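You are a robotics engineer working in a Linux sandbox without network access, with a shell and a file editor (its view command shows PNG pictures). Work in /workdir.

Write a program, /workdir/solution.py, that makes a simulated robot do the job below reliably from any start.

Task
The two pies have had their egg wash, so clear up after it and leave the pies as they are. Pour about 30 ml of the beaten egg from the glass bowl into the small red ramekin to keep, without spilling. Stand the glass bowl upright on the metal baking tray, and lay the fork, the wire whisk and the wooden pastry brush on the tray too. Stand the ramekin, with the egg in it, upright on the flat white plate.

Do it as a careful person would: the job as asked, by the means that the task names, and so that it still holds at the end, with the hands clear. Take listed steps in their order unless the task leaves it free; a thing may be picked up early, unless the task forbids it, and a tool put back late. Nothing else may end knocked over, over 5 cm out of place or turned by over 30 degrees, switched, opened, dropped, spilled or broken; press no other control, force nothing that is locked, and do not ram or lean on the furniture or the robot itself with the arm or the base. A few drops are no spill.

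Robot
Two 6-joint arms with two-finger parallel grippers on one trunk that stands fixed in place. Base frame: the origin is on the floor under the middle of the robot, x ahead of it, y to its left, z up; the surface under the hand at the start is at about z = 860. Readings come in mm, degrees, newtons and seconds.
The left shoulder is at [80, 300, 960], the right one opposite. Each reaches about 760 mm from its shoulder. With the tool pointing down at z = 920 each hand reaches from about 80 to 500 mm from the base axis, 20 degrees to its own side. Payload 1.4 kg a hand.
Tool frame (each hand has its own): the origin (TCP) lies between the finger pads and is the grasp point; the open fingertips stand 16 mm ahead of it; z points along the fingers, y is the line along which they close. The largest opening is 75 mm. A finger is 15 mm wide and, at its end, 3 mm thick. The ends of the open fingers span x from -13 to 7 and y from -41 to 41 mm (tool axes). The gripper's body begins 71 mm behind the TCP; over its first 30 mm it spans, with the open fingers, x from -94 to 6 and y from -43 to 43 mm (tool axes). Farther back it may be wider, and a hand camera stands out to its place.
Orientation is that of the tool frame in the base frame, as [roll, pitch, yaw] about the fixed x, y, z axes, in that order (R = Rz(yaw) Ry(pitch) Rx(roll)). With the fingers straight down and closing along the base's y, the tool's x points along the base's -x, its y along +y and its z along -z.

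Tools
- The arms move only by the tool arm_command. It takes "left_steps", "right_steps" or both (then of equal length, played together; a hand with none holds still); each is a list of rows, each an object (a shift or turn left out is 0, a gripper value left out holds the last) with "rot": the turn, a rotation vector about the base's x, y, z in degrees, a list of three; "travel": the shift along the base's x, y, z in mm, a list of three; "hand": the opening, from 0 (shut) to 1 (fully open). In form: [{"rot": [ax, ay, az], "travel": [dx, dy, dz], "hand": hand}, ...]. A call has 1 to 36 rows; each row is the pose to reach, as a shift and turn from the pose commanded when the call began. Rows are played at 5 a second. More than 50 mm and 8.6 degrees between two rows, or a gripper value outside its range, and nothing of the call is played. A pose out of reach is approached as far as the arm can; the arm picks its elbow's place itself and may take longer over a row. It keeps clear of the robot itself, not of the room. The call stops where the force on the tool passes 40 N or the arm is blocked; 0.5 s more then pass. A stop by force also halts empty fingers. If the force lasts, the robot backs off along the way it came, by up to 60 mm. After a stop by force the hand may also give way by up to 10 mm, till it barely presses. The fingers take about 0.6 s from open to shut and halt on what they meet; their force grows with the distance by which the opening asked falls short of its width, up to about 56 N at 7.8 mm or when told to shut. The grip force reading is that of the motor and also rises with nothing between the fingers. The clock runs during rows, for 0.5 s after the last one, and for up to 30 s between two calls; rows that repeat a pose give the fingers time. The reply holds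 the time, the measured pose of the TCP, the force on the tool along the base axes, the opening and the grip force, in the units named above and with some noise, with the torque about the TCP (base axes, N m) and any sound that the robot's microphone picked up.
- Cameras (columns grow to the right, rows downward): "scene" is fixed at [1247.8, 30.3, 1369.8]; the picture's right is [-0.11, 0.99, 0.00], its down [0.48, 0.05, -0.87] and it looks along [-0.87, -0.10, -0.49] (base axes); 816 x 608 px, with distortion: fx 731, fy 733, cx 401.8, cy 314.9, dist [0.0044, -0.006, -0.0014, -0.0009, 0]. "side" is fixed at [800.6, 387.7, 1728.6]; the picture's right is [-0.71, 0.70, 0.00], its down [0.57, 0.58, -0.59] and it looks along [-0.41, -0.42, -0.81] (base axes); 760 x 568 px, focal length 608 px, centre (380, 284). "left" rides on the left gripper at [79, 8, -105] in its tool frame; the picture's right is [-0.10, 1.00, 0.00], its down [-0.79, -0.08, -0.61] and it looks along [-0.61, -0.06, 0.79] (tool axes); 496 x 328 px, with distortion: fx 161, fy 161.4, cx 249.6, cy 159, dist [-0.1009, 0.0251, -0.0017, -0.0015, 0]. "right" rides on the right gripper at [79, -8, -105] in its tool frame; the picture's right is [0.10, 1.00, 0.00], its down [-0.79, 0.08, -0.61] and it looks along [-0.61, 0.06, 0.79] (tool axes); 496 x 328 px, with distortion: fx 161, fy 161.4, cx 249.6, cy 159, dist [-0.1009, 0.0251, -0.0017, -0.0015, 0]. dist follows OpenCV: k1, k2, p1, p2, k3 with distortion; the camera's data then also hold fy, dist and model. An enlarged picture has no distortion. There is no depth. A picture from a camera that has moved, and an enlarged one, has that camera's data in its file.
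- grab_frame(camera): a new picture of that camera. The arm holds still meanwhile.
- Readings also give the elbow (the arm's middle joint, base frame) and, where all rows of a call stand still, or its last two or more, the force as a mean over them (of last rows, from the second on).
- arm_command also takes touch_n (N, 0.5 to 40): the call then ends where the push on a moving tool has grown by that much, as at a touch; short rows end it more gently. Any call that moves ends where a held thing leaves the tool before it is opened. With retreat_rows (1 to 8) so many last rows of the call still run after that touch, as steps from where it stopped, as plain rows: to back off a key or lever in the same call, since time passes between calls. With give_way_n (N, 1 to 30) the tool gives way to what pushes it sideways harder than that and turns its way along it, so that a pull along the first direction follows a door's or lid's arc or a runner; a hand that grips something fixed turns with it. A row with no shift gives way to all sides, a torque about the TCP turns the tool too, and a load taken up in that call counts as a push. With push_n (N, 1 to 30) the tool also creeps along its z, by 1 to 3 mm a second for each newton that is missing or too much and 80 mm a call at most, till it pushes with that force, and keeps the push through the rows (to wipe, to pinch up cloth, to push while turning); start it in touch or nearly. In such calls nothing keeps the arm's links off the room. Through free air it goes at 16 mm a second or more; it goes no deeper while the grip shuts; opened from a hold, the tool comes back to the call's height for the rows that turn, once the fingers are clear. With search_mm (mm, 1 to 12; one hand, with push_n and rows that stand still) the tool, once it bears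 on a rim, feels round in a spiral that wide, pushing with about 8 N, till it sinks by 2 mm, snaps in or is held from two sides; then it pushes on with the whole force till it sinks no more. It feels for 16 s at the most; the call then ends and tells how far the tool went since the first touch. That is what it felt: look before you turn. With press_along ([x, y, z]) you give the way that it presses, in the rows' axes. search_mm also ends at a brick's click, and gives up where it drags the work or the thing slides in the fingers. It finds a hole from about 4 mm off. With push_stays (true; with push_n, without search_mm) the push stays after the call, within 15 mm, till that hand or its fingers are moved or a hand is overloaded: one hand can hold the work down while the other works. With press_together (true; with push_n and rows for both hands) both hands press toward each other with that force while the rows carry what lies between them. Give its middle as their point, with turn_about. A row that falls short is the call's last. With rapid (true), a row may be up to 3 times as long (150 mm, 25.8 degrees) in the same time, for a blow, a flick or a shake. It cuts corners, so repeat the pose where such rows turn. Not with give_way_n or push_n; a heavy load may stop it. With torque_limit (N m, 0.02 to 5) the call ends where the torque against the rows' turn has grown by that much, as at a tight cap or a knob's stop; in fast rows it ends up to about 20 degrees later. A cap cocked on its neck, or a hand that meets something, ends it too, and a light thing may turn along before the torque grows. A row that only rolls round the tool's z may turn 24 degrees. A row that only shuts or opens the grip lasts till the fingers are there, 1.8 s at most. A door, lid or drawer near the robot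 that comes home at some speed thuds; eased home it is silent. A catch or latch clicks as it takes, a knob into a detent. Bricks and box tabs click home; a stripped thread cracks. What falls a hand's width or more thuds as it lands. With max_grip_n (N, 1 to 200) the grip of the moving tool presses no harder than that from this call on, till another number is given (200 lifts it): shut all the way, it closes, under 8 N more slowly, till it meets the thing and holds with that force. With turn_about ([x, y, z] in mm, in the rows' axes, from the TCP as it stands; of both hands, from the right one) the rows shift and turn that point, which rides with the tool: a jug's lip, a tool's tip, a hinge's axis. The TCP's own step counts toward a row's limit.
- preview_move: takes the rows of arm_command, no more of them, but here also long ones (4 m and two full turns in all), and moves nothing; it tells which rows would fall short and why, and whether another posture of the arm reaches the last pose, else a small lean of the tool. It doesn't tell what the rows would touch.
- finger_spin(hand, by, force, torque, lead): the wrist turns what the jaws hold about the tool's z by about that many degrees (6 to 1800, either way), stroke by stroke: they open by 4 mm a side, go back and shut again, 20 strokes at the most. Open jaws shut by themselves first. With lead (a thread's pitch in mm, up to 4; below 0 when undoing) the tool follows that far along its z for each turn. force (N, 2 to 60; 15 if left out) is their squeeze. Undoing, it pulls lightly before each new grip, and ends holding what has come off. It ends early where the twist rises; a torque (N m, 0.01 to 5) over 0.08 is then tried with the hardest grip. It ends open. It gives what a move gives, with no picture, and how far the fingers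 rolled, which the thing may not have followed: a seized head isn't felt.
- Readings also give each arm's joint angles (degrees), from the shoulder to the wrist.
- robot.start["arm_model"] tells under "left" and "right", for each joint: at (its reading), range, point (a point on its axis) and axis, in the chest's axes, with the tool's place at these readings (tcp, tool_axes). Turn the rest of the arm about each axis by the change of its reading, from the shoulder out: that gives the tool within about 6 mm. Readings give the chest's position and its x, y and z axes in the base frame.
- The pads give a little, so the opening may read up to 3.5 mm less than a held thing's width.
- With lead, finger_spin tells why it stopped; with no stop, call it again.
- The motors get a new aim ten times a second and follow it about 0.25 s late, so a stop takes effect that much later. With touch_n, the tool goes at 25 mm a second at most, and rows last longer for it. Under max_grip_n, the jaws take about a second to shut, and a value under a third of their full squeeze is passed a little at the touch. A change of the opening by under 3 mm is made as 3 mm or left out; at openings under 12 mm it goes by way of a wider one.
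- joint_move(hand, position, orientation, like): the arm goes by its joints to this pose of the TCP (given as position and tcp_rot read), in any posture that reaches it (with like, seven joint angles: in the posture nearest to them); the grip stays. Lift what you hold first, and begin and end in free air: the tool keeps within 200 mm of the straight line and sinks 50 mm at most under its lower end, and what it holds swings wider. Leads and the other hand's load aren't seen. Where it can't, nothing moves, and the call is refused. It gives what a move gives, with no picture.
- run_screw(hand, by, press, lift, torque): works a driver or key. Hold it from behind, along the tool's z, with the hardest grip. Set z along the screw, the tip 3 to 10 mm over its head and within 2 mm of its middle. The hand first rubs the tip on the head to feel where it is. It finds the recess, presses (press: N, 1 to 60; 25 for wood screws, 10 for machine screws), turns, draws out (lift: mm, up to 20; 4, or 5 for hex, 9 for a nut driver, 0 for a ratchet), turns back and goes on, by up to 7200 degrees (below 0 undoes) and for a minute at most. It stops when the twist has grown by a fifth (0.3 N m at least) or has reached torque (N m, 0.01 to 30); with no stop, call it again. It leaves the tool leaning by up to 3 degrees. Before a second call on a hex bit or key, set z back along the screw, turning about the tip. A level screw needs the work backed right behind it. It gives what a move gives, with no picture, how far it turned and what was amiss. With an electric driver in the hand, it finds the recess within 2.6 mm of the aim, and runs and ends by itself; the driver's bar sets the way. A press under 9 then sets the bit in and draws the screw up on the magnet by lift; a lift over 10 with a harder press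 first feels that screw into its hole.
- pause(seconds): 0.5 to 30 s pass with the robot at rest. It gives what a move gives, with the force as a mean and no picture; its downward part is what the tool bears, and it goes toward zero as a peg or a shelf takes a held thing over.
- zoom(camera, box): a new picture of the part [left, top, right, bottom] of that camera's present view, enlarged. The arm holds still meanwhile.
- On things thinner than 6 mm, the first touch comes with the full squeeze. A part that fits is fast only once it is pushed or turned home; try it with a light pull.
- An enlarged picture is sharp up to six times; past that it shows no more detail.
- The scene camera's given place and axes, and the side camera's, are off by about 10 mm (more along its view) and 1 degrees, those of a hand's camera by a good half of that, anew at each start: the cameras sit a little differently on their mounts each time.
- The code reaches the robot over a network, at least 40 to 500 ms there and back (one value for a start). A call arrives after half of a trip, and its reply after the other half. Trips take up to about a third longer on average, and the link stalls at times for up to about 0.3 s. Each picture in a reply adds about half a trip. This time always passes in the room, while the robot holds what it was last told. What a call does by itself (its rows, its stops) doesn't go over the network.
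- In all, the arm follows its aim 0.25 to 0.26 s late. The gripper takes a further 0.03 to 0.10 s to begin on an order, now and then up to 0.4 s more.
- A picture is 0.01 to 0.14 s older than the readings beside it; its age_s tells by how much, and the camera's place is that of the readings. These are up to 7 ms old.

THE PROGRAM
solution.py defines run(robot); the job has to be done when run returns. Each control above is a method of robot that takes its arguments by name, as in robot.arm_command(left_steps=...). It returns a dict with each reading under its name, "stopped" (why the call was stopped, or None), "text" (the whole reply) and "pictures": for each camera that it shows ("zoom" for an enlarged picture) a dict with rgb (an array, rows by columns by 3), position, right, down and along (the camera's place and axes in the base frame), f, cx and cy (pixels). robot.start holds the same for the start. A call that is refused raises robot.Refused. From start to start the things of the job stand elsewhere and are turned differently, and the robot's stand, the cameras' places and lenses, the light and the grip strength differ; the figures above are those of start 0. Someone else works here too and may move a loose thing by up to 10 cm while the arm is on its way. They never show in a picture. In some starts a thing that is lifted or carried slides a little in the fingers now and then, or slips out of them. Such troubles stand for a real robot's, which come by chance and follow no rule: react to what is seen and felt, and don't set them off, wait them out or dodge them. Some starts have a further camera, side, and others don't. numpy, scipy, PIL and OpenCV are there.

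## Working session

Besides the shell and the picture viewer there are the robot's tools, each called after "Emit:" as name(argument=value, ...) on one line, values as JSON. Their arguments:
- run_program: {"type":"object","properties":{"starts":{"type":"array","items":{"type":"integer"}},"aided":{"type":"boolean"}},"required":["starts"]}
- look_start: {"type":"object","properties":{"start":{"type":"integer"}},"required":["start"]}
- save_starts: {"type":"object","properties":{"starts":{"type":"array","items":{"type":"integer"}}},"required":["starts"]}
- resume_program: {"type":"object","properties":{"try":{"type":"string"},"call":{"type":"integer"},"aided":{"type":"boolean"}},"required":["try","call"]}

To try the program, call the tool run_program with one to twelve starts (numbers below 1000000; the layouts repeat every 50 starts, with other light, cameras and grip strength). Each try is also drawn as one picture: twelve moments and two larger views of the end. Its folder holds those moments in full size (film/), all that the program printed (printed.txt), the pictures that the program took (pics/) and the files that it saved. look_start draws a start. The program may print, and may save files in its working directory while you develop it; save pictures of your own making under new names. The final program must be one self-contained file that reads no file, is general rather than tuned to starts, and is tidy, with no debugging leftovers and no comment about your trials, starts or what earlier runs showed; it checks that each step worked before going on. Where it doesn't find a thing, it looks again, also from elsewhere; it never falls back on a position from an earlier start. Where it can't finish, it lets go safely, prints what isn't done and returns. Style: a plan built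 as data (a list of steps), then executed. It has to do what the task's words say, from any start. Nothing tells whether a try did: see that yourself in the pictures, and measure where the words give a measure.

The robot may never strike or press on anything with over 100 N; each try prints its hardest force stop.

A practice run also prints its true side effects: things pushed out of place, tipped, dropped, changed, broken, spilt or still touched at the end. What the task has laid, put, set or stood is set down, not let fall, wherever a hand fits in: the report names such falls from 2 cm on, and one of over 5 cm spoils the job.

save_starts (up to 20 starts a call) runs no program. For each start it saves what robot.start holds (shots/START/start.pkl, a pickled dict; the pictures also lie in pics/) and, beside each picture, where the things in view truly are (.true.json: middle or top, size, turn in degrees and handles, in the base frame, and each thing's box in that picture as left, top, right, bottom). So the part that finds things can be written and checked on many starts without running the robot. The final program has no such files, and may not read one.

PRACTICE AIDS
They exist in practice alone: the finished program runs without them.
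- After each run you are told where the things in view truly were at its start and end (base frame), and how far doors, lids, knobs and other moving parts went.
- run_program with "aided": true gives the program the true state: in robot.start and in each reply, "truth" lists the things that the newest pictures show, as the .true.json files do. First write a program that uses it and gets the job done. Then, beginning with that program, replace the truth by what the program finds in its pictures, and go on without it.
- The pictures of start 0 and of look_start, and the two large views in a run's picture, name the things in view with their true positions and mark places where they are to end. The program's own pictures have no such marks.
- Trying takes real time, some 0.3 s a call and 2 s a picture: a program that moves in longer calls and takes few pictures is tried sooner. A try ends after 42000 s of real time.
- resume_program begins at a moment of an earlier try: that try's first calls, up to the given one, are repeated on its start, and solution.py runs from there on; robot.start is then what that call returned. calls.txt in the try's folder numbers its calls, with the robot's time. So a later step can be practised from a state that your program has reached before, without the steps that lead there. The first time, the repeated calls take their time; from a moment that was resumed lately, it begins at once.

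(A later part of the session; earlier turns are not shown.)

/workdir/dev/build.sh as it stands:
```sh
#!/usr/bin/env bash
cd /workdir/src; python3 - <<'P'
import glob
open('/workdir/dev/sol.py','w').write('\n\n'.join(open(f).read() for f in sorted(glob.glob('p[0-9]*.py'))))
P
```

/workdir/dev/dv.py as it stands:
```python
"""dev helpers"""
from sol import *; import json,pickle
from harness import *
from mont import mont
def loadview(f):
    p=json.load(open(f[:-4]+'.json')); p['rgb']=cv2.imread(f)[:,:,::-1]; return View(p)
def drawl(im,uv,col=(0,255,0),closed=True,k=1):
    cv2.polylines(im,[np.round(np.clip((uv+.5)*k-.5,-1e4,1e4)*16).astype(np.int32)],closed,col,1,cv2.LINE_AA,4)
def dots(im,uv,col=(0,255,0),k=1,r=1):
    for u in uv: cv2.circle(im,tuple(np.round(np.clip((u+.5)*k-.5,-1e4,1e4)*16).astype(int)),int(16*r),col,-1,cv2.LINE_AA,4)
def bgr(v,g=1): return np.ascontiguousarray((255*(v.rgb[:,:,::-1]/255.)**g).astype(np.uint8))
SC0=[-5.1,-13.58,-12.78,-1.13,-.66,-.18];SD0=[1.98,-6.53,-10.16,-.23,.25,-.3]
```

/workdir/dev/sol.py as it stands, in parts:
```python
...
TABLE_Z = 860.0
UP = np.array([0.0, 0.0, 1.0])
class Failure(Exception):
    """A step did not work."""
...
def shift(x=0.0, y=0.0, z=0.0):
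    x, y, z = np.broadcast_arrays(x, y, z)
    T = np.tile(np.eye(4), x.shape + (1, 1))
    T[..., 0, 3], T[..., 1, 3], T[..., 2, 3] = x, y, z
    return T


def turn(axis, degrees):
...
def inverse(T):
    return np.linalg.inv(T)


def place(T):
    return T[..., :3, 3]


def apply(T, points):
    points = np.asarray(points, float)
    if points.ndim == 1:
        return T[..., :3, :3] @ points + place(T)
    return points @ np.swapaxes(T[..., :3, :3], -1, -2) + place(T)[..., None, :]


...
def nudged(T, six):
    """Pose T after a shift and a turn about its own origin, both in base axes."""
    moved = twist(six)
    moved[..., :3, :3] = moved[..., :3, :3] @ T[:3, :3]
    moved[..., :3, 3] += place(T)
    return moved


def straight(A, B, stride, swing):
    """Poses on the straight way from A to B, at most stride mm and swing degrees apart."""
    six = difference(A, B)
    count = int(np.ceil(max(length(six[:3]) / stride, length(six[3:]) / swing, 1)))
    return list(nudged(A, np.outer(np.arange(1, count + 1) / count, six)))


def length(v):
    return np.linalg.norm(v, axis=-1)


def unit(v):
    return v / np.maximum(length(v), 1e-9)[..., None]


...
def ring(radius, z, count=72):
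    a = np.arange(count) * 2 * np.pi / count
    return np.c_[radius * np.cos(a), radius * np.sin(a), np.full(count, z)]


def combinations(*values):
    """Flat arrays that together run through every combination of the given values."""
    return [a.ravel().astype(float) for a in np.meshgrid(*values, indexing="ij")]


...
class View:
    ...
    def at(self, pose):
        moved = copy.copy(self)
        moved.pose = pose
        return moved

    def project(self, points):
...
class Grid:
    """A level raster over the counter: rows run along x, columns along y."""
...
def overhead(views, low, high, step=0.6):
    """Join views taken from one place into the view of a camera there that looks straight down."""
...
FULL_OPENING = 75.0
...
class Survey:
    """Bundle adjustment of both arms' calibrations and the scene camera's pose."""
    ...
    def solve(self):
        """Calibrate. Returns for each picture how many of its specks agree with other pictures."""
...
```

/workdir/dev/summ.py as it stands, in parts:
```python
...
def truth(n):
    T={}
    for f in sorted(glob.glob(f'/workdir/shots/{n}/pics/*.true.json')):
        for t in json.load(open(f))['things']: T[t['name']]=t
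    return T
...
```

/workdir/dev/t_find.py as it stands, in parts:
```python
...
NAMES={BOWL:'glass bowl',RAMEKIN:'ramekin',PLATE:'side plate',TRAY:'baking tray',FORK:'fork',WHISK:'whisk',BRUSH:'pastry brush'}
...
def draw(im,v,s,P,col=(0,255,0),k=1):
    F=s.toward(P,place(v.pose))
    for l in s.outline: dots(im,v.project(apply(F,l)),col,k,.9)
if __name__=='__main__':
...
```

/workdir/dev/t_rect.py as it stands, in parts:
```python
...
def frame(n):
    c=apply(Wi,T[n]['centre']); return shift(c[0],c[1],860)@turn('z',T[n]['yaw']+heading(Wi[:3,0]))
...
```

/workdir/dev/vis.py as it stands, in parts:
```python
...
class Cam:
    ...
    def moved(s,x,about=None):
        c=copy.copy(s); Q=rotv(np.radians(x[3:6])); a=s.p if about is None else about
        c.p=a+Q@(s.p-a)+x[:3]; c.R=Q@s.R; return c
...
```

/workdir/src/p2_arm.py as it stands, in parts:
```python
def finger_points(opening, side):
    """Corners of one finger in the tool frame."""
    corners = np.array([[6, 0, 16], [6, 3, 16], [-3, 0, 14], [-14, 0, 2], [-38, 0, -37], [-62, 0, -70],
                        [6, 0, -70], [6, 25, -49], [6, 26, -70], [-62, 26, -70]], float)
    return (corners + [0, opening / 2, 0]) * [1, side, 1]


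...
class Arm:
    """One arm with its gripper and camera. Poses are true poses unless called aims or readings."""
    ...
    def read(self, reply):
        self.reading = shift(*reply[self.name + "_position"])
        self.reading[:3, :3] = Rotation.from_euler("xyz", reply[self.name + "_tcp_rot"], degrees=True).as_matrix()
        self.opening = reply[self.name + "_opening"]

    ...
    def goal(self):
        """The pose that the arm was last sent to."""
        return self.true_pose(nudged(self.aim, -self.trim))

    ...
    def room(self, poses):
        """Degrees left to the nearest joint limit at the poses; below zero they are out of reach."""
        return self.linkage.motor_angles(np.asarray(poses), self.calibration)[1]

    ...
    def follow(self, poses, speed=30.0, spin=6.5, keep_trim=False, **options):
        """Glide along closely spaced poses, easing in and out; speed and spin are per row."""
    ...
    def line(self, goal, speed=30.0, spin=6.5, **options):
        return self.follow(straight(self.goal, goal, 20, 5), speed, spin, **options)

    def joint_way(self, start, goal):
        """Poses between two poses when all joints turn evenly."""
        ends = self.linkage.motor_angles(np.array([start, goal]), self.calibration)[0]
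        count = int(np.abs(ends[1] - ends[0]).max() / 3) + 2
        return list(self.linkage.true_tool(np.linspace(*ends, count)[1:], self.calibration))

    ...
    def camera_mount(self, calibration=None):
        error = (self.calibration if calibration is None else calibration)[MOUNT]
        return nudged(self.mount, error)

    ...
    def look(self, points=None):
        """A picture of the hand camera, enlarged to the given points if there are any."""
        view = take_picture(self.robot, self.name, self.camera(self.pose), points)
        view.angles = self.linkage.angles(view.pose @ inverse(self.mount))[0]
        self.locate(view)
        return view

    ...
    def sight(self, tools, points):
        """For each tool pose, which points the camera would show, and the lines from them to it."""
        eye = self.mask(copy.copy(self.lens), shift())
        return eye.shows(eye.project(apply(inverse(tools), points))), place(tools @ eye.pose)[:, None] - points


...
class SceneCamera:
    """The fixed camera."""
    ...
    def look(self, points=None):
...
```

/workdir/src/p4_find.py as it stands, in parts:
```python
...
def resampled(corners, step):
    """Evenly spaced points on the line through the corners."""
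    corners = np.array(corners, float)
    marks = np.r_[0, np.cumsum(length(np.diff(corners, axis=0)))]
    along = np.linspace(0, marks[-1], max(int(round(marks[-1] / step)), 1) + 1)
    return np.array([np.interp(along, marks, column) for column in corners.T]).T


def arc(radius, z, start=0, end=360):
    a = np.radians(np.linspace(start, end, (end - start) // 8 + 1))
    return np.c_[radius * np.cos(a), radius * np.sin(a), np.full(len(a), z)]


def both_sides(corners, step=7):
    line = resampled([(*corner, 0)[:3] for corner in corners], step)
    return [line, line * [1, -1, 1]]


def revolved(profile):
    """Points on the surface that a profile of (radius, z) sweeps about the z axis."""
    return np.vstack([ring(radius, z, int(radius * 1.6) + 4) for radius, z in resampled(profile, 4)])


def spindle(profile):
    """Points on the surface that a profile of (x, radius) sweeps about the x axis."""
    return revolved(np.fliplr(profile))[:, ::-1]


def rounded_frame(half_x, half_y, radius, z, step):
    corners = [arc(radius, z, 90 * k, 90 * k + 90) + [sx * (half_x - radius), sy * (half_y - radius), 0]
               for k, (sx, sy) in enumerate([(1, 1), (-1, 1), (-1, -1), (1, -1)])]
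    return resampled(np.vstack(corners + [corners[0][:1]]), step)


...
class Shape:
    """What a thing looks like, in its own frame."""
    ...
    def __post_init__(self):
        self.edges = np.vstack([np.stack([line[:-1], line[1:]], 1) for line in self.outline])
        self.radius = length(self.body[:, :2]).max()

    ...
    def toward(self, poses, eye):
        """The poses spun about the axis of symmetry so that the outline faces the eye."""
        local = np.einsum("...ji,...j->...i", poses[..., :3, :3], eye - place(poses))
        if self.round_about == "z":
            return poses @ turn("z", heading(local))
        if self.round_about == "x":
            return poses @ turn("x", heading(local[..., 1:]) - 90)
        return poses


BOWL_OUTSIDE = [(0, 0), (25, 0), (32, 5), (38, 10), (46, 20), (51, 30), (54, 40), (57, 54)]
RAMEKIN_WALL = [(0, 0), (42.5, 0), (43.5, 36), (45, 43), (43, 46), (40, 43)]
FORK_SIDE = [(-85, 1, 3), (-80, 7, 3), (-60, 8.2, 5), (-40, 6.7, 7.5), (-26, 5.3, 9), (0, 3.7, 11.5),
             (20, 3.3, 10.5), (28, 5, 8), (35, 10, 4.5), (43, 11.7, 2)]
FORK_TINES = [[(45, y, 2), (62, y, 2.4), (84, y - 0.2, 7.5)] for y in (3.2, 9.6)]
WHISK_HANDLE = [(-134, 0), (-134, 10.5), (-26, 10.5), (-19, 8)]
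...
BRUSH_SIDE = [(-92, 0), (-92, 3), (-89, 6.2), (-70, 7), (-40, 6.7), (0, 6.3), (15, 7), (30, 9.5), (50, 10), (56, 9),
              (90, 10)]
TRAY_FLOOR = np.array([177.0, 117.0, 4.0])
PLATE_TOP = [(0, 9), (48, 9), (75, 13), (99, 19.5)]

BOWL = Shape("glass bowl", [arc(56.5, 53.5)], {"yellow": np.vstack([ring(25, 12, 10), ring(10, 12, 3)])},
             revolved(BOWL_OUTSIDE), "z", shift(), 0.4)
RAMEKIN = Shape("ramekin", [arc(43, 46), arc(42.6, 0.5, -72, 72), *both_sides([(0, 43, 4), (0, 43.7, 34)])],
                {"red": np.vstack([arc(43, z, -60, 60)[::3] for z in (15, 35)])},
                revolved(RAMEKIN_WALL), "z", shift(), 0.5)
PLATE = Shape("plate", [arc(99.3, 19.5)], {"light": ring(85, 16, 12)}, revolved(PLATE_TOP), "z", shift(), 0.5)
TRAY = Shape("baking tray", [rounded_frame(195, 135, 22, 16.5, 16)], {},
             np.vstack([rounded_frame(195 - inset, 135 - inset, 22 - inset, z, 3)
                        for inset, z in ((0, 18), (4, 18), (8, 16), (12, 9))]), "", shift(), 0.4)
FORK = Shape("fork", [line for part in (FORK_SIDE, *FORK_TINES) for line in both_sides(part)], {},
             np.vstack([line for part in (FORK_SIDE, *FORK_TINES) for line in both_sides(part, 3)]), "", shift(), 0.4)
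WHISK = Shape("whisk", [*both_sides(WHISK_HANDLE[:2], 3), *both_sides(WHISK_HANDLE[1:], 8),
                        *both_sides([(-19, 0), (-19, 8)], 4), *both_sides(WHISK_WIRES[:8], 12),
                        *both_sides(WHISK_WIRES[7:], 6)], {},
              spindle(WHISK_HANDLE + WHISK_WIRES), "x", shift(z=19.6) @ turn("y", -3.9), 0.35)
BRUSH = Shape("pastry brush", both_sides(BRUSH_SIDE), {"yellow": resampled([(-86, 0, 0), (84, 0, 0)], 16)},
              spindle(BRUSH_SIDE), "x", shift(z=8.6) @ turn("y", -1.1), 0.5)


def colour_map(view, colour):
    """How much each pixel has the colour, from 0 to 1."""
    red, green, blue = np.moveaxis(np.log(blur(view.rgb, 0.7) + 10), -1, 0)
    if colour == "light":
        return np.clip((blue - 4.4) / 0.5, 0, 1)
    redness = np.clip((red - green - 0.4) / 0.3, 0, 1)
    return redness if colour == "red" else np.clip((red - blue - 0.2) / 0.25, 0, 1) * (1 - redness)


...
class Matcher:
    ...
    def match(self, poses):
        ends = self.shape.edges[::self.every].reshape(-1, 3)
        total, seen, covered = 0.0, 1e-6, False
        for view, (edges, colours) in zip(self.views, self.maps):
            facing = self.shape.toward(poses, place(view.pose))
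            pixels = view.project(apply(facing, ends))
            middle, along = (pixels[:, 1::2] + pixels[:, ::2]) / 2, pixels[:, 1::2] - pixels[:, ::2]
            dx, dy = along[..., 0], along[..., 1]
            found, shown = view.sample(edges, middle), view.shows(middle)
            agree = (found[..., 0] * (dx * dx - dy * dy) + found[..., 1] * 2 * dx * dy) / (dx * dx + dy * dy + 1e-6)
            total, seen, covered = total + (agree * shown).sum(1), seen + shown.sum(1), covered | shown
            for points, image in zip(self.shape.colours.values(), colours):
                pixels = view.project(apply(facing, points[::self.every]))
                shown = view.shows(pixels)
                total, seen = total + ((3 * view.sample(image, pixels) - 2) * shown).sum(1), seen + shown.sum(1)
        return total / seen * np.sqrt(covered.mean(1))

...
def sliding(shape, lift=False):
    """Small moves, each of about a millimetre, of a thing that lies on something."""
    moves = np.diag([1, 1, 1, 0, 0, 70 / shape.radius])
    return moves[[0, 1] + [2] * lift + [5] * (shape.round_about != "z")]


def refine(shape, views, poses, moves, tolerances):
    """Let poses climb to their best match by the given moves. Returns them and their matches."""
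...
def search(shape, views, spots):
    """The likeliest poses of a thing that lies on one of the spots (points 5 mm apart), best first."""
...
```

View /workdir/view/m.jpg

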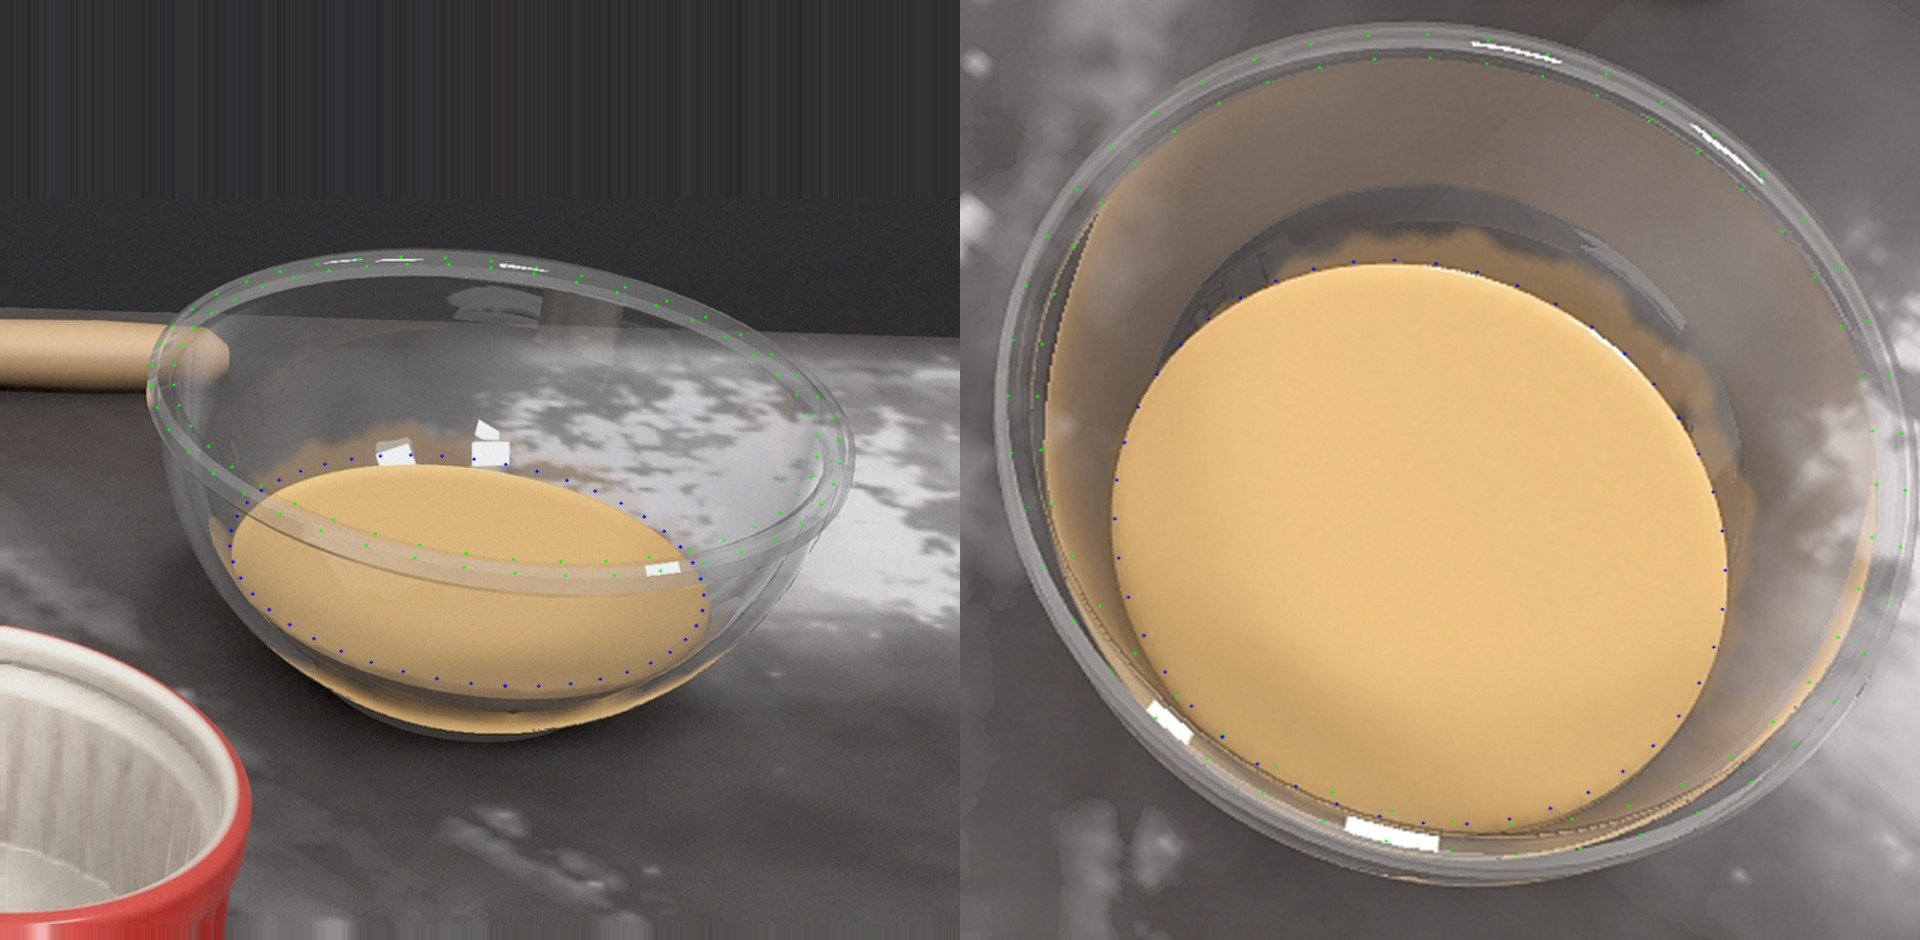

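```bash
cd /workdir; python3 - <<'E'
s=open('src/p4_find.py').read()
s=s.replace('''def revolved(profile):''','''def tube(line, radius):
    """Both outlines of a tube round the line: a fourth column tells how far beside it each lies."""
    return [np.c_[line, np.full(len(line), side)] for side in (radius, -radius)]


def revolved(profile):''')
s=s.replace('''        self.edges = np.vstack([np.stack([line[:-1], line[1:]], 1) for line in self.outline])
''','''        lines = [np.pad(line, ((0, 0), (0, 4 - line.shape[1]))) for line in self.outline]
        self.edges = np.vstack([np.stack([line[:-1], line[1:]], 1) for line in lines])
''')
s=s.replace('''        return poses


BOWL_OUTSIDE''','''        return poses

    def edge_ends(self, facing, eye, every=1):
        """Both ends of each piece of the outline, for poses that face the eye."""
        edges = self.edges[::every]
        starts, ends = apply(facing, edges[:, 0, :3]), apply(facing, edges[:, 1, :3])
        aside = unit(np.cross(ends - starts, eye - starts)) * edges[:, 0, 3:] if edges[..., 3].any() else 0
        return starts + aside, ends + aside


BOWL_OUTSIDE''')
s=s.replace('(54, 40), (57, 54)]','(54, 40), (59, 53)]')
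s=s.replace('[arc(56.5, 53.5)], {"yellow": np.vstack([ring(25, 12, 10), ring(10, 12, 3)])}','tube(arc(57, 52.3), 2.2), {"yellow": np.vstack([ring(26, 13, 14), ring(12, 13, 4)])}')
s=s.replace('[arc(43, 46), arc(42.6, 0.5, -72, 72), *both_sides([(0, 43, 4), (0, 43.7, 34)])],','''[tube(arc(43, 43.4), 2.6)[0][5:-5], arc(42.5, 46, -72, 72), arc(42.6, 0.5, -72, 72),
                            *both_sides([(4, 42.9, 4), (4, 43.6, 34)])],''')
a=s.index('        ends = self.shape.edges[::self.every]');b=s.index('            found, shown = ')
s=s[:a]+'''        total, seen, covered = 0.0, 1e-6, False
        for view, (edges, colours) in zip(self.views, self.maps):
            facing = self.shape.toward(poses, place(view.pose))
            starts, ends = map(view.project, self.shape.edge_ends(facing, place(view.pose), self.every))
            middle, (dx, dy) = (starts + ends) / 2, np.moveaxis(ends - starts, -1, 0)
'''+s[b:]
s=s.replace('''    return redness if colour == "red" else np.clip((red - blue - 0.2) / 0.25, 0, 1) * (1 - redness)''','''    if colour == "red":
        return redness
    glare = red > np.log(245)
    return np.maximum(np.clip((red - blue - 0.2) / 0.25, 0, 1) * (1 - redness), 0.6 * glare).astype(np.float32)''')
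s=s.replace('''spindle(BRUSH_SIDE), "x", shift(z=8.6) @ turn("y", -1.1), 0.5)
''','''spindle(BRUSH_SIDE), "x", shift(z=8.6) @ turn("y", -1.1), 0.5)
ROLLING_PIN = Shape("rolling pin", both_sides(PIN_SIDE, 12), {"yellow": resampled([(-170, 0, 0), (170, 0, 0)], 30)},
                    spindle(PIN_SIDE), "x", shift(z=21), 0.3)
''')
s=s.replace('TRAY_FLOOR =','PIN_SIDE = [(-180, 0), (-176, 14), (-162, 21), (162, 21), (176, 14), (180, 0)]\nTRAY_FLOOR =')
s=s.replace('''both_sides(part, 3)]), "", shift(), 0.4)''','''both_sides(part, 3)]), "", shift(), 0.64)''').replace('turn("y", -3.9), 0.35)','turn("y", -3.9), 0.48)')
open('src/p4_find.py','w').write(s)
E
cat > src/p5_kitchen.py <<'E'
# ---------------------------------------------------------------------------------------------
# The kitchen: where things are, and how the hands get about among them
# ---------------------------------------------------------------------------------------------

WORK_AREA = np.array([[260.0, -450.0], [900.0, 480.0]])
NEAR_STRIP = 560.0
STRAY = 115.0
SURVEY_POSES = [(330, 300, 1000, 10, 0, 0), (330, 180, 1040, 17, 0, 0), (360, 100, 980, 8, 55, 0),
                (400, 200, 985, 12, 90, 15), (400, 220, 1070, 35, 0, -20), (480, 100, 1040, 35, 0, 20),
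                (400, 60, 1020, 22, -40, 0), (560, 110, 1030, 42, 25, 0), (600, 130, 1000, 45, -50, 0),
                (280, 200, 1060, 22, 20, 10)]


def hand_points(opening):
    """Points all over a gripper, its camera and its wrist, in the tool frame."""
    fingers = [resampled(finger_points(opening, side)[chain], 9)
               for side in (-1, 1) for chain in ([5, 4, 3, 2], [0, 6], [1, 10, 7, 8], [3, 9])]
    palm = rounded_frame(52, 48, 8, -70, 14) - [43, 0, 0]
    camera = np.array(combinations([68, 84, 100], [-22, -7, 7, 22], [-98, -112, -126])).T
    wrist = [ring(46, z, 12) - [44, 0, 0] for z in (-120, -160, -200)]
    return np.vstack([*fingers, palm, camera, *wrist])


def box_round(points, margin):
    """The corners of an upright box round the points."""
    low, high = points.min(0) - [margin, margin, 4], points.max(0) + [margin, margin, 4]
    return np.array(combinations(*zip(low, high))).T


class Relief:
    """The heights of everything that stands in the way."""

    MARGINS = (3, 6, 12, 18)
    GRID = Grid((0, -800), (1100, 800), 3.0)

    def __init__(self, points):
        heights = np.zeros(self.GRID.xy.shape[:2], np.float32)
        np.maximum.at(heights, self.cells(points), points[:, 2])
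        discs = [cv2.getStructuringElement(cv2.MORPH_ELLIPSE, (2 * margin // 3 + 1,) * 2) for margin in self.MARGINS]
        self.layers = np.dstack([np.maximum(cv2.dilate(heights, disc) + margin, TABLE_Z - 3)
                                 for disc, margin in zip(discs, self.MARGINS)])

    def cells(self, points):
        cells = np.round((points[..., :2] - self.GRID.low) / self.GRID.step).astype(int)
        return tuple(np.moveaxis(np.clip(cells, 0, np.array(self.GRID.xy.shape[:2]) - 1), -1, 0))

    def clearance(self, poses, body):
        """The widest of the margins that a body keeps at each of the poses, or 0."""
        kept = []
        for part in np.array_split(poses, len(poses) * len(body) // 300000 + 1):
            points = apply(part, body)
            kept.append((points[..., 2:] > self.layers[self.cells(points)]).all(-2).sum(-1))
        return np.take((0, *self.MARGINS), np.concatenate(kept))


class Kitchen:
    """The robot and what it knows of its counter."""

    def __init__(self, robot):
        self.robot = robot
        self.arms = [Arm(robot, "left"), Arm(robot, "right")]
        self.scene = SceneCamera(robot, self.arms)
        self.poses = {}
        self.shunned = np.zeros((0, 3))
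        self.load = None

    # -- getting about

    def relief(self, *without):
        bodies = [apply(pose, shape.body) for shape, pose in self.poses.items() if shape not in without]
        return Relief(np.vstack([self.shunned, *bodies]))

    def ground(self, points):
        """The height of the counter, the tray or the plate under the points."""
        z = np.full(points.shape[:-1], TABLE_Z)
        if TRAY in self.poses:
            z += TRAY_FLOOR[2] * (np.abs(apply(inverse(self.poses[TRAY]), points)) < TRAY_FLOOR)[..., :2].all(-1)
        if PLATE in self.poses:
            z += np.interp(length((points - place(self.poses[PLATE]))[..., :2]), *zip(*PLATE_TOP), right=0)
        return z

    def other(self, arm):
        return self.arms[arm is self.arms[0]]

    def free_arms(self):
        return [self.other(self.load.arm)] if self.load else self.arms

    def travel(self, arm, goal, speed=45.0, spin=8.0, opening=None):
        """Go to a pose by the lowest way that clears everything; what is carried stays level."""
        start, body, relief = arm.goal, hand_points(max(arm.opening, opening or 0)), self.relief()
        loaded = arm not in self.free_arms()
        if loaded:
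            body, relief = np.vstack([body, self.load.body]), self.relief(self.load.shape)
        ways = []
        for z in min(start[2, 3], goal[2, 3]) + np.arange(0, 170, 12):
            ends = [shift(z=max(z - pose[2, 3], 0)) @ pose for pose in (start, goal)]
            across = np.array(arm.joint_way(*ends))
            across[:, 2, 3] = np.linspace(ends[0][2, 3], ends[1][2, 3], len(across) + 1)[1:]
            across = levelled(across, *ends) if loaded else across
            way = np.array([*straight(start, ends[0], 12, 5), *across, *straight(ends[1], goal, 12, 5)])
            if arm.room(way).min() > 0:
                ways.append((relief.clearance(across, body).min(), way))
                if ways[-1][0] >= 12:
                    break
        clearance, way = max(ways, key=lambda entry: entry[0], default=(0, None))
        if not clearance:
            raise Failure(f"the {arm.name} hand has no free way")
        if not arm.follow(way, speed, spin, opening=opening):
            raise Failure(f"the {arm.name} hand was stopped on its way")

    def park(self, arm):
        spot = arm.facing(190, arm.side * 380, 1060, 30)
        if length(place(arm.pose) - place(spot)) > 30:
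            self.travel(arm, spot)

    # -- looking

    def calibrate(self):
        hand_views = [[], []]
        for arm in self.arms:
            arm.line(shift(z=max(TABLE_Z + 100 - arm.pose[2, 3], 0)) @ arm.pose, speed=15)
        for offset in (0, 35):
            for arm, views in zip(self.arms, hand_views):
                for x, y, z, pitch, roll, tilt in SURVEY_POSES:
                    pose = arm.facing(x, (y - offset) * arm.side, z, pitch + offset / 5, roll * arm.side,
                                      tilt * arm.side)
                    arm.follow(arm.joint_way(arm.goal, pose), 45, 8, opening=FULL_OPENING)
                    views.append(arm.look())
                self.park(arm)
            scene_views = [self.scene.look(box_round(np.array([[x, y, TABLE_Z]]), 150))
                           for x, y in ((450, -300), (450, 0), (450, 300), (700, 100))]
            counts = Survey(self.arms, hand_views, self.scene, scene_views).solve()
            if min(part.sum() for part in np.split(counts, np.cumsum([len(v) for v in hand_views]))) > 30:
                return
        raise Failure("the cameras could not be calibrated")

    def vantage(self, arm, points, earlier):
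        """A tool pose from which the camera sees the points from above, unlike in the earlier views."""
        x, y, z, pitch, roll = combinations(range(200, 601, 50), arm.side * np.arange(-50, 351, 50), (1000, 1040),
                                            range(0, 46, 9), range(-60, 61, 20))
        tools = arm.facing(x, y, z, pitch, roll)
        tools = tools[arm.room(tools) > 5]
        tools = tools[self.relief().clearance(tools, hand_points(FULL_OPENING)) > 12]
        shown, rays = arm.sight(tools, points[::len(points) // 60 + 1])
        worth = (shown * unit(rays)[..., 2]).mean(1) * shown.mean(1)
        for view in earlier:
            worth *= np.clip(length(place(tools @ arm.mount) - place(view.pose)) / 110, 0, 1)
        return tools[worth.argmax()]

    def scan(self, arm, points, margin):
        """A sharp overhead view of the points and their surroundings, from where the hand is."""
        eye = place(arm.pose @ arm.camera_mount())
        cast = eye + (points - eye) * np.minimum((eye[2] - TABLE_Z) / np.maximum(eye[2] - points[:, 2:], 1), 2.5)
        low, high = cast[:, :2].min(0) - margin, cast[:, :2].max(0) + margin
        counts = np.ceil((high - low) / 190)
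        tile = np.array(combinations(*[np.linspace(-0.04, 1.04, 7)] * 2)).T
        views = []
        for corner in zip(*combinations(*map(np.arange, counts))):
            patch = np.c_[low + (corner + tile) * (high - low) / counts, np.full(len(tile), TABLE_Z)]
            shown = arm.sight(arm.pose[None], patch)[0][0]
            if shown.mean() > 0.1:
                views.append(arm.look(patch if shown.mean() > 0.5 else patch[shown]))
        return overhead(views or [arm.look()], low, high)

    def spots(self, shape, low, high):
        """Where a thing may lie between two corners of the work area."""
        spots = Grid(np.maximum(low, WORK_AREA[0]), np.minimum(high, WORK_AREA[1]), 5).points(TABLE_Z).reshape(-1, 3)
        if shape not in (TRAY, PLATE):
            spots[:, 2] = self.ground(spots)
        return spots

    def spots_near(self, shape, reach):
        centre = place(self.poses[shape])[:2]
        return self.spots(shape, centre - reach, centre + reach)

    def recognise(self, shape, views, spots):
        """Note the thing's pose if the views show it on one of the spots."""
        poses, merits = search(shape, views, spots)
        if merits[0] >= shape.enough:
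            self.poses[shape] = poses[0]
        return merits[0] >= shape.enough

    def look_over(self, points, margin, earlier=()):
        """Take the nearest free hand to a good place and scan the points from there."""
        arm = min(self.free_arms(), key=lambda arm: length(points.mean(0) - arm.linkage.base))
        if not self.load:
            self.park(self.other(arm))
        self.travel(arm, self.vantage(arm, points, earlier), opening=FULL_OPENING)
        return self.scan(arm, points, margin)

    def find(self, shape):
        """Look for a thing round where it was last seen, then all over, each time from two places."""
        (near, right), (far, left) = WORK_AREA
        regions = [self.spots_near(shape, STRAY)] if shape in self.poses else []
        regions += [self.spots(shape, (x0, y0), (x1, y1)) for x0, x1 in ((near, NEAR_STRIP), (NEAR_STRIP, far))
                    for y0, y1 in ((right, 20), (-20, left))]
        for spots in regions:
            views = [self.look_over(spots, shape.radius)]
            likeliest = search(shape, views, spots)[0][0]
            views.append(self.look_over(apply(likeliest, shape.body), 60, views))
            if any(self.recognise(shape, some, spots) for some in (views, views[1:])):
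                return
        raise Failure(f"the {shape.name} was not found")

    def glance(self, shape):
        """Bring a thing's pose up to date by the scene camera. Returns how far it has moved."""
        before = self.poses[shape]
        for reach in (12, STRAY):
            view = self.scene.look(box_round(apply(before, shape.body), reach))
            if self.recognise(shape, [view], self.spots_near(shape, reach)):
                break
        else:
            self.find(shape)
        return length(place(self.poses[shape]) - place(before))

    def take_stock(self):
        """Find all the things. Beside and behind the tray stand others, which the hands shun."""
        (near, right), (_, left) = WORK_AREA
        distant = self.scene.look()
        close = [self.look_over(Grid((near + 40, y0), (NEAR_STRIP - 40, y1), 20).points(TABLE_Z).reshape(-1, 3), 80)
                 for y0, y1 in ((-40, left - 100), (right + 60, 20))]
        for shape in (TRAY, PLATE, RAMEKIN, ROLLING_PIN):
            self.recognise(shape, [distant, *close], self.spots(shape, *WORK_AREA))
        if TRAY not in self.poses:
            self.find(TRAY)
        tray, cells = apply(self.poses[TRAY], TRAY.body), Relief.GRID.points(TABLE_Z).reshape(-1, 3)
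        beside = (cells[:, 0] > tray[:, 0].min() + 25) & (cells[:, 1] < tray[:, 1].min() - 8)
        behind = (cells[:, 0] > tray[:, 0].max()) & (cells[:, 1] < tray[:, 1].max())
        self.shunned = np.vstack([cells[beside] + 180 * UP, cells[behind] + 50 * UP])
        for shape in (BOWL, BRUSH, WHISK, FORK):
            self.recognise(shape, close, self.spots(shape, (near, right), (NEAR_STRIP, left)))
        for shape in (PLATE, RAMEKIN, BOWL, BRUSH, WHISK, FORK):
            if shape not in self.poses:
                self.find(shape)


def levelled(way, start, goal):
    """The poses of a way, tipped so that the vertical passes evenly through the tool from start to goal."""
    shares = np.linspace(0, 1, len(way) + 1)[1:, None]
    vertical = np.einsum("nij,nj->ni", way[:, :3, :3], unit(start[2, :3] * (1 - shares) + goal[2, :3] * shares))
    tips = unit(np.cross(vertical, UP)) * np.degrees(np.arccos(np.clip(vertical[:, 2:], -1, 1)))
    return np.array([nudged(pose, [0, 0, 0, *tip]) for pose, tip in zip(way, tips)])
E
python3 - <<'E'
s=open('/workdir/src/p2_arm.py').read()
s=s.replace("[6, 26, -70], [-62, 26, -70]], float)","[6, 26, -70], [-62, 26, -70], [6, 8, -11]], float)")
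s=s.replace("count = int(np.abs(ends[1] - ends[0]).max() / 3) + 2","count = int(max(np.abs(ends[1] - ends[0]).max() / 3, length(place(goal) - place(start)) / 10)) + 2")
open('/workdir/src/p2_arm.py','w').write(s)
s=open('/workdir/dev/t_find.py').read()
s=s.replace("    for l in s.outline: dots(im,v.project(apply(F,l)),col,k,.9)","    dots(im,v.project(s.edge_ends(F,place(v.pose))[0]),col,k,1)")
open('/workdir/dev/t_find.py','w').write(s)
E
bash dev/build.sh; cd dev; cat > t_find3.py <<'E'
from t_find import *
from multiprocessing import Pool
cv2.setNumThreads(1)
NAMES[ROLLING_PIN]='rolling pin'
def job(n):
    arms,hv,scene,sv,full,out=pickle.load(open(f'../runs/010_start{n}/tiles.pkl','rb'));T=truth(n);L=[]
    close=[overhead(out[0][1],(260,-90),(600,430)),overhead(out[2][1],(260,-430),(600,90))]
    for s in NAMES:
        t=time.time();far=s in (TRAY,PLATE,RAMEKIN,ROLLING_PIN)
        P,sc=search(s,close+[full]*far,Grid((260,-450),(900 if far else 560,480),5).points(860).reshape(-1,3))
        r=f"{n} {s.name[:5]} {(place(P[0])-T[NAMES[s]]['centre'])[:2].round()} {sc} {time.time()-t:.0f}s"
        if s in (TRAY,PLATE,RAMEKIN,BOWL):
            for v in [full]+([sv[2],close[0]] if s in(RAMEKIN,BOWL) else []):
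                q=refine(s,[v],P[:1],sliding(s),[1.5,.7]);r+=f' | {(place(q[0][0])-place(P[0]))[:2].round(1)} {q[1]}'
        L.append(r)
    return L
if __name__=='__main__':
    R=Pool(2).map(job,(0,2,5,8,24,41))
    for i in range(8):
        for r in R: print(r[i])
E
OMP_NUM_THREADS=1 python3 t_find3.py
```

```text
0 glass [-6.  5.] [0.55 0.28 0.23] 2s | [0. 0.] [0.48] | [0.9 0.2] [0.72] | [0. 0.] [0.55]
2 glass [9. 3.] [0.58 0.33 0.25] 2s | [0.2 0.2] [0.67] | [0.7 0.8] [0.74] | [0. 0.] [0.58]
5 glass [16.  1.] [0.25 0.19 0.17] 2s | [-0.9  1.4] [0.37] | [ 1.5 -0.7] [0.7] | [0. 0.] [0.26]
8 glass [-2. -0.] [0.38 0.17 0.16] 2s | [-1.5  0.1] [0.5] | [ 0.3 -0.3] [0.62] | [-0.  0.] [0.39]
24 glass [-7.  2.] [0.45 0.26 0.2 ] 2s | [-1.9  2.1] [0.26] | [ 1.  -1.2] [0.44] | [-0.  0.] [0.45]
41 glass [ 8. -2.] [0.39 0.19 0.14] 2s | [-0.   0.4] [0.57] | [ 2.3 -0.9] [0.68] | [0.2 0.2] [0.4]
0 ramek [-6.  6.] [0.63 0.14 0.14] 5s | [-0.8  0.7] [0.68] | [-0.2  0.5] [0.75] | [ 0.  -0.2] [0.59]
2 ramek [9. 2.] [0.71 0.23 0.22] 5s | [ 0.  -0.2] [0.7] | [0.4 0.3] [0.71] | [0.  0.2] [0.54]
5 ramek [15.  1.] [0.57 0.14 0.12] 4s | [0.  0.9] [0.58] | [1.3 0.2] [0.8] | [-2.  3.] [0.27]
8 ramek [-2.  0.] [0.58 0.19 0.12] 4s | [-2.8  0. ] [0.62] | [-1.6  0. ] [0.7] | [0.2 0. ] [0.57]
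24 ramek [-7.  3.] [0.52 0.23 0.22] 4s | [-2.7  2.9] [0.62] | [-1.4  1.8] [0.8] | [0. 0.] [0.41]
41 ramek [ 7. -3.] [0.59 0.22 0.15] 4s | [-0.5  0.6] [0.62] | [0.9 0. ] [0.71] | [ 0.  -0.2] [0.49]
0 plate [-5.  8.] [0.68 0.33 0.27] 3s | [-0. -0.] [0.67]
2 plate [11.  3.] [0.6  0.36 0.35] 3s | [-0.1  0.1] [0.61]
5 plate [15. -1.] [0.63 0.33 0.33] 2s | [ 0.1 -0.2] [0.62]
8 plate [-3.  1.] [0.72 0.35 0.3 ] 2s | [0.1 0. ] [0.71]
24 plate [-8.  7.] [0.68 0.37 0.35] 2s | [-0. -0.] [0.67]
41 plate [ 9. -4.] [0.64 0.33 0.33] 2s | [-0.  0.] [0.65]
0 bakin [-2.  7.] [0.56 0.56 0.41] 25s | [-1.7 -0.2] [0.56]
2 bakin [12.  4.] [0.61 0.61 0.46] 26s | [-0.   1.1] [0.59]
5 bakin [18. -1.] [0.51 0.51 0.41] 25s | [-3.1 -0.8] [0.46]
8 bakin [-3. -0.] [0.53 0.52 0.46] 24s | [1.1 1. ] [0.47]
24 bakin [-9.  2.] [0.52 0.52 0.43] 24s | [1.4 0. ] [0.55]
41 bakin [ 8. -3.] [0.5  0.5  0.38] 24s | [-0.4  0.2] [0.53]
0 fork [-4.  8.] [0.7  0.62 0.61] 5s
2 fork [8. 0.] [0.77 0.63 0.63] 4s
5 fork [14. -1.] [0.71 0.59 0.58] 4s
8 fork [-2.  3.] [0.77 0.64 0.59] 4s
24 fork [-7.  7.] [0.79 0.54 0.54] 4s
41 fork [ 7. -2.] [0.75 0.53 0.51] 4s
0 whisk [-3.  8.] [0.65 0.39 0.39] 7s
2 whisk [10.  3.] [0.46 0.38 0.38] 6s
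5 whisk [15.  3.] [0.54 0.4  0.4 ] 6s
8 whisk [-2.  2.] [0.58 0.46 0.42] 6s
24 whisk [-6.  6.] [0.51 0.43 0.42] 6s
41 whisk [ 29. 573.] [0.48 0.44 0.39] 6s
0 pastr [-6.  8.] [0.78 0.59 0.58] 6s
2 pastr [8. 3.] [0.77 0.63 0.59] 6s
5 pastr [15.  2.] [0.79 0.6  0.55] 6s
8 pastr [-2. -1.] [0.64 0.48 0.44] 5s
24 pastr [-8.  4.] [0.68 0.56 0.5 ] 5s
41 pastr [6. 1.] [0.6  0.53 0.49] 5s
0 rolli [-10.   8.] [0.48 0.48 0.45] 24s
2 rolli [16.  1.] [0.45 0.45 0.43] 24s
5 rolli [7. 3.] [0.41 0.4  0.37] 24s
8 rolli [-14.   3.] [0.43 0.43 0.41] 24s
24 rolli [-2.  2.] [0.49 0.47 0.44] 23s
41 rolli [16. -6.] [0.46 0.46 0.45] 23s
```

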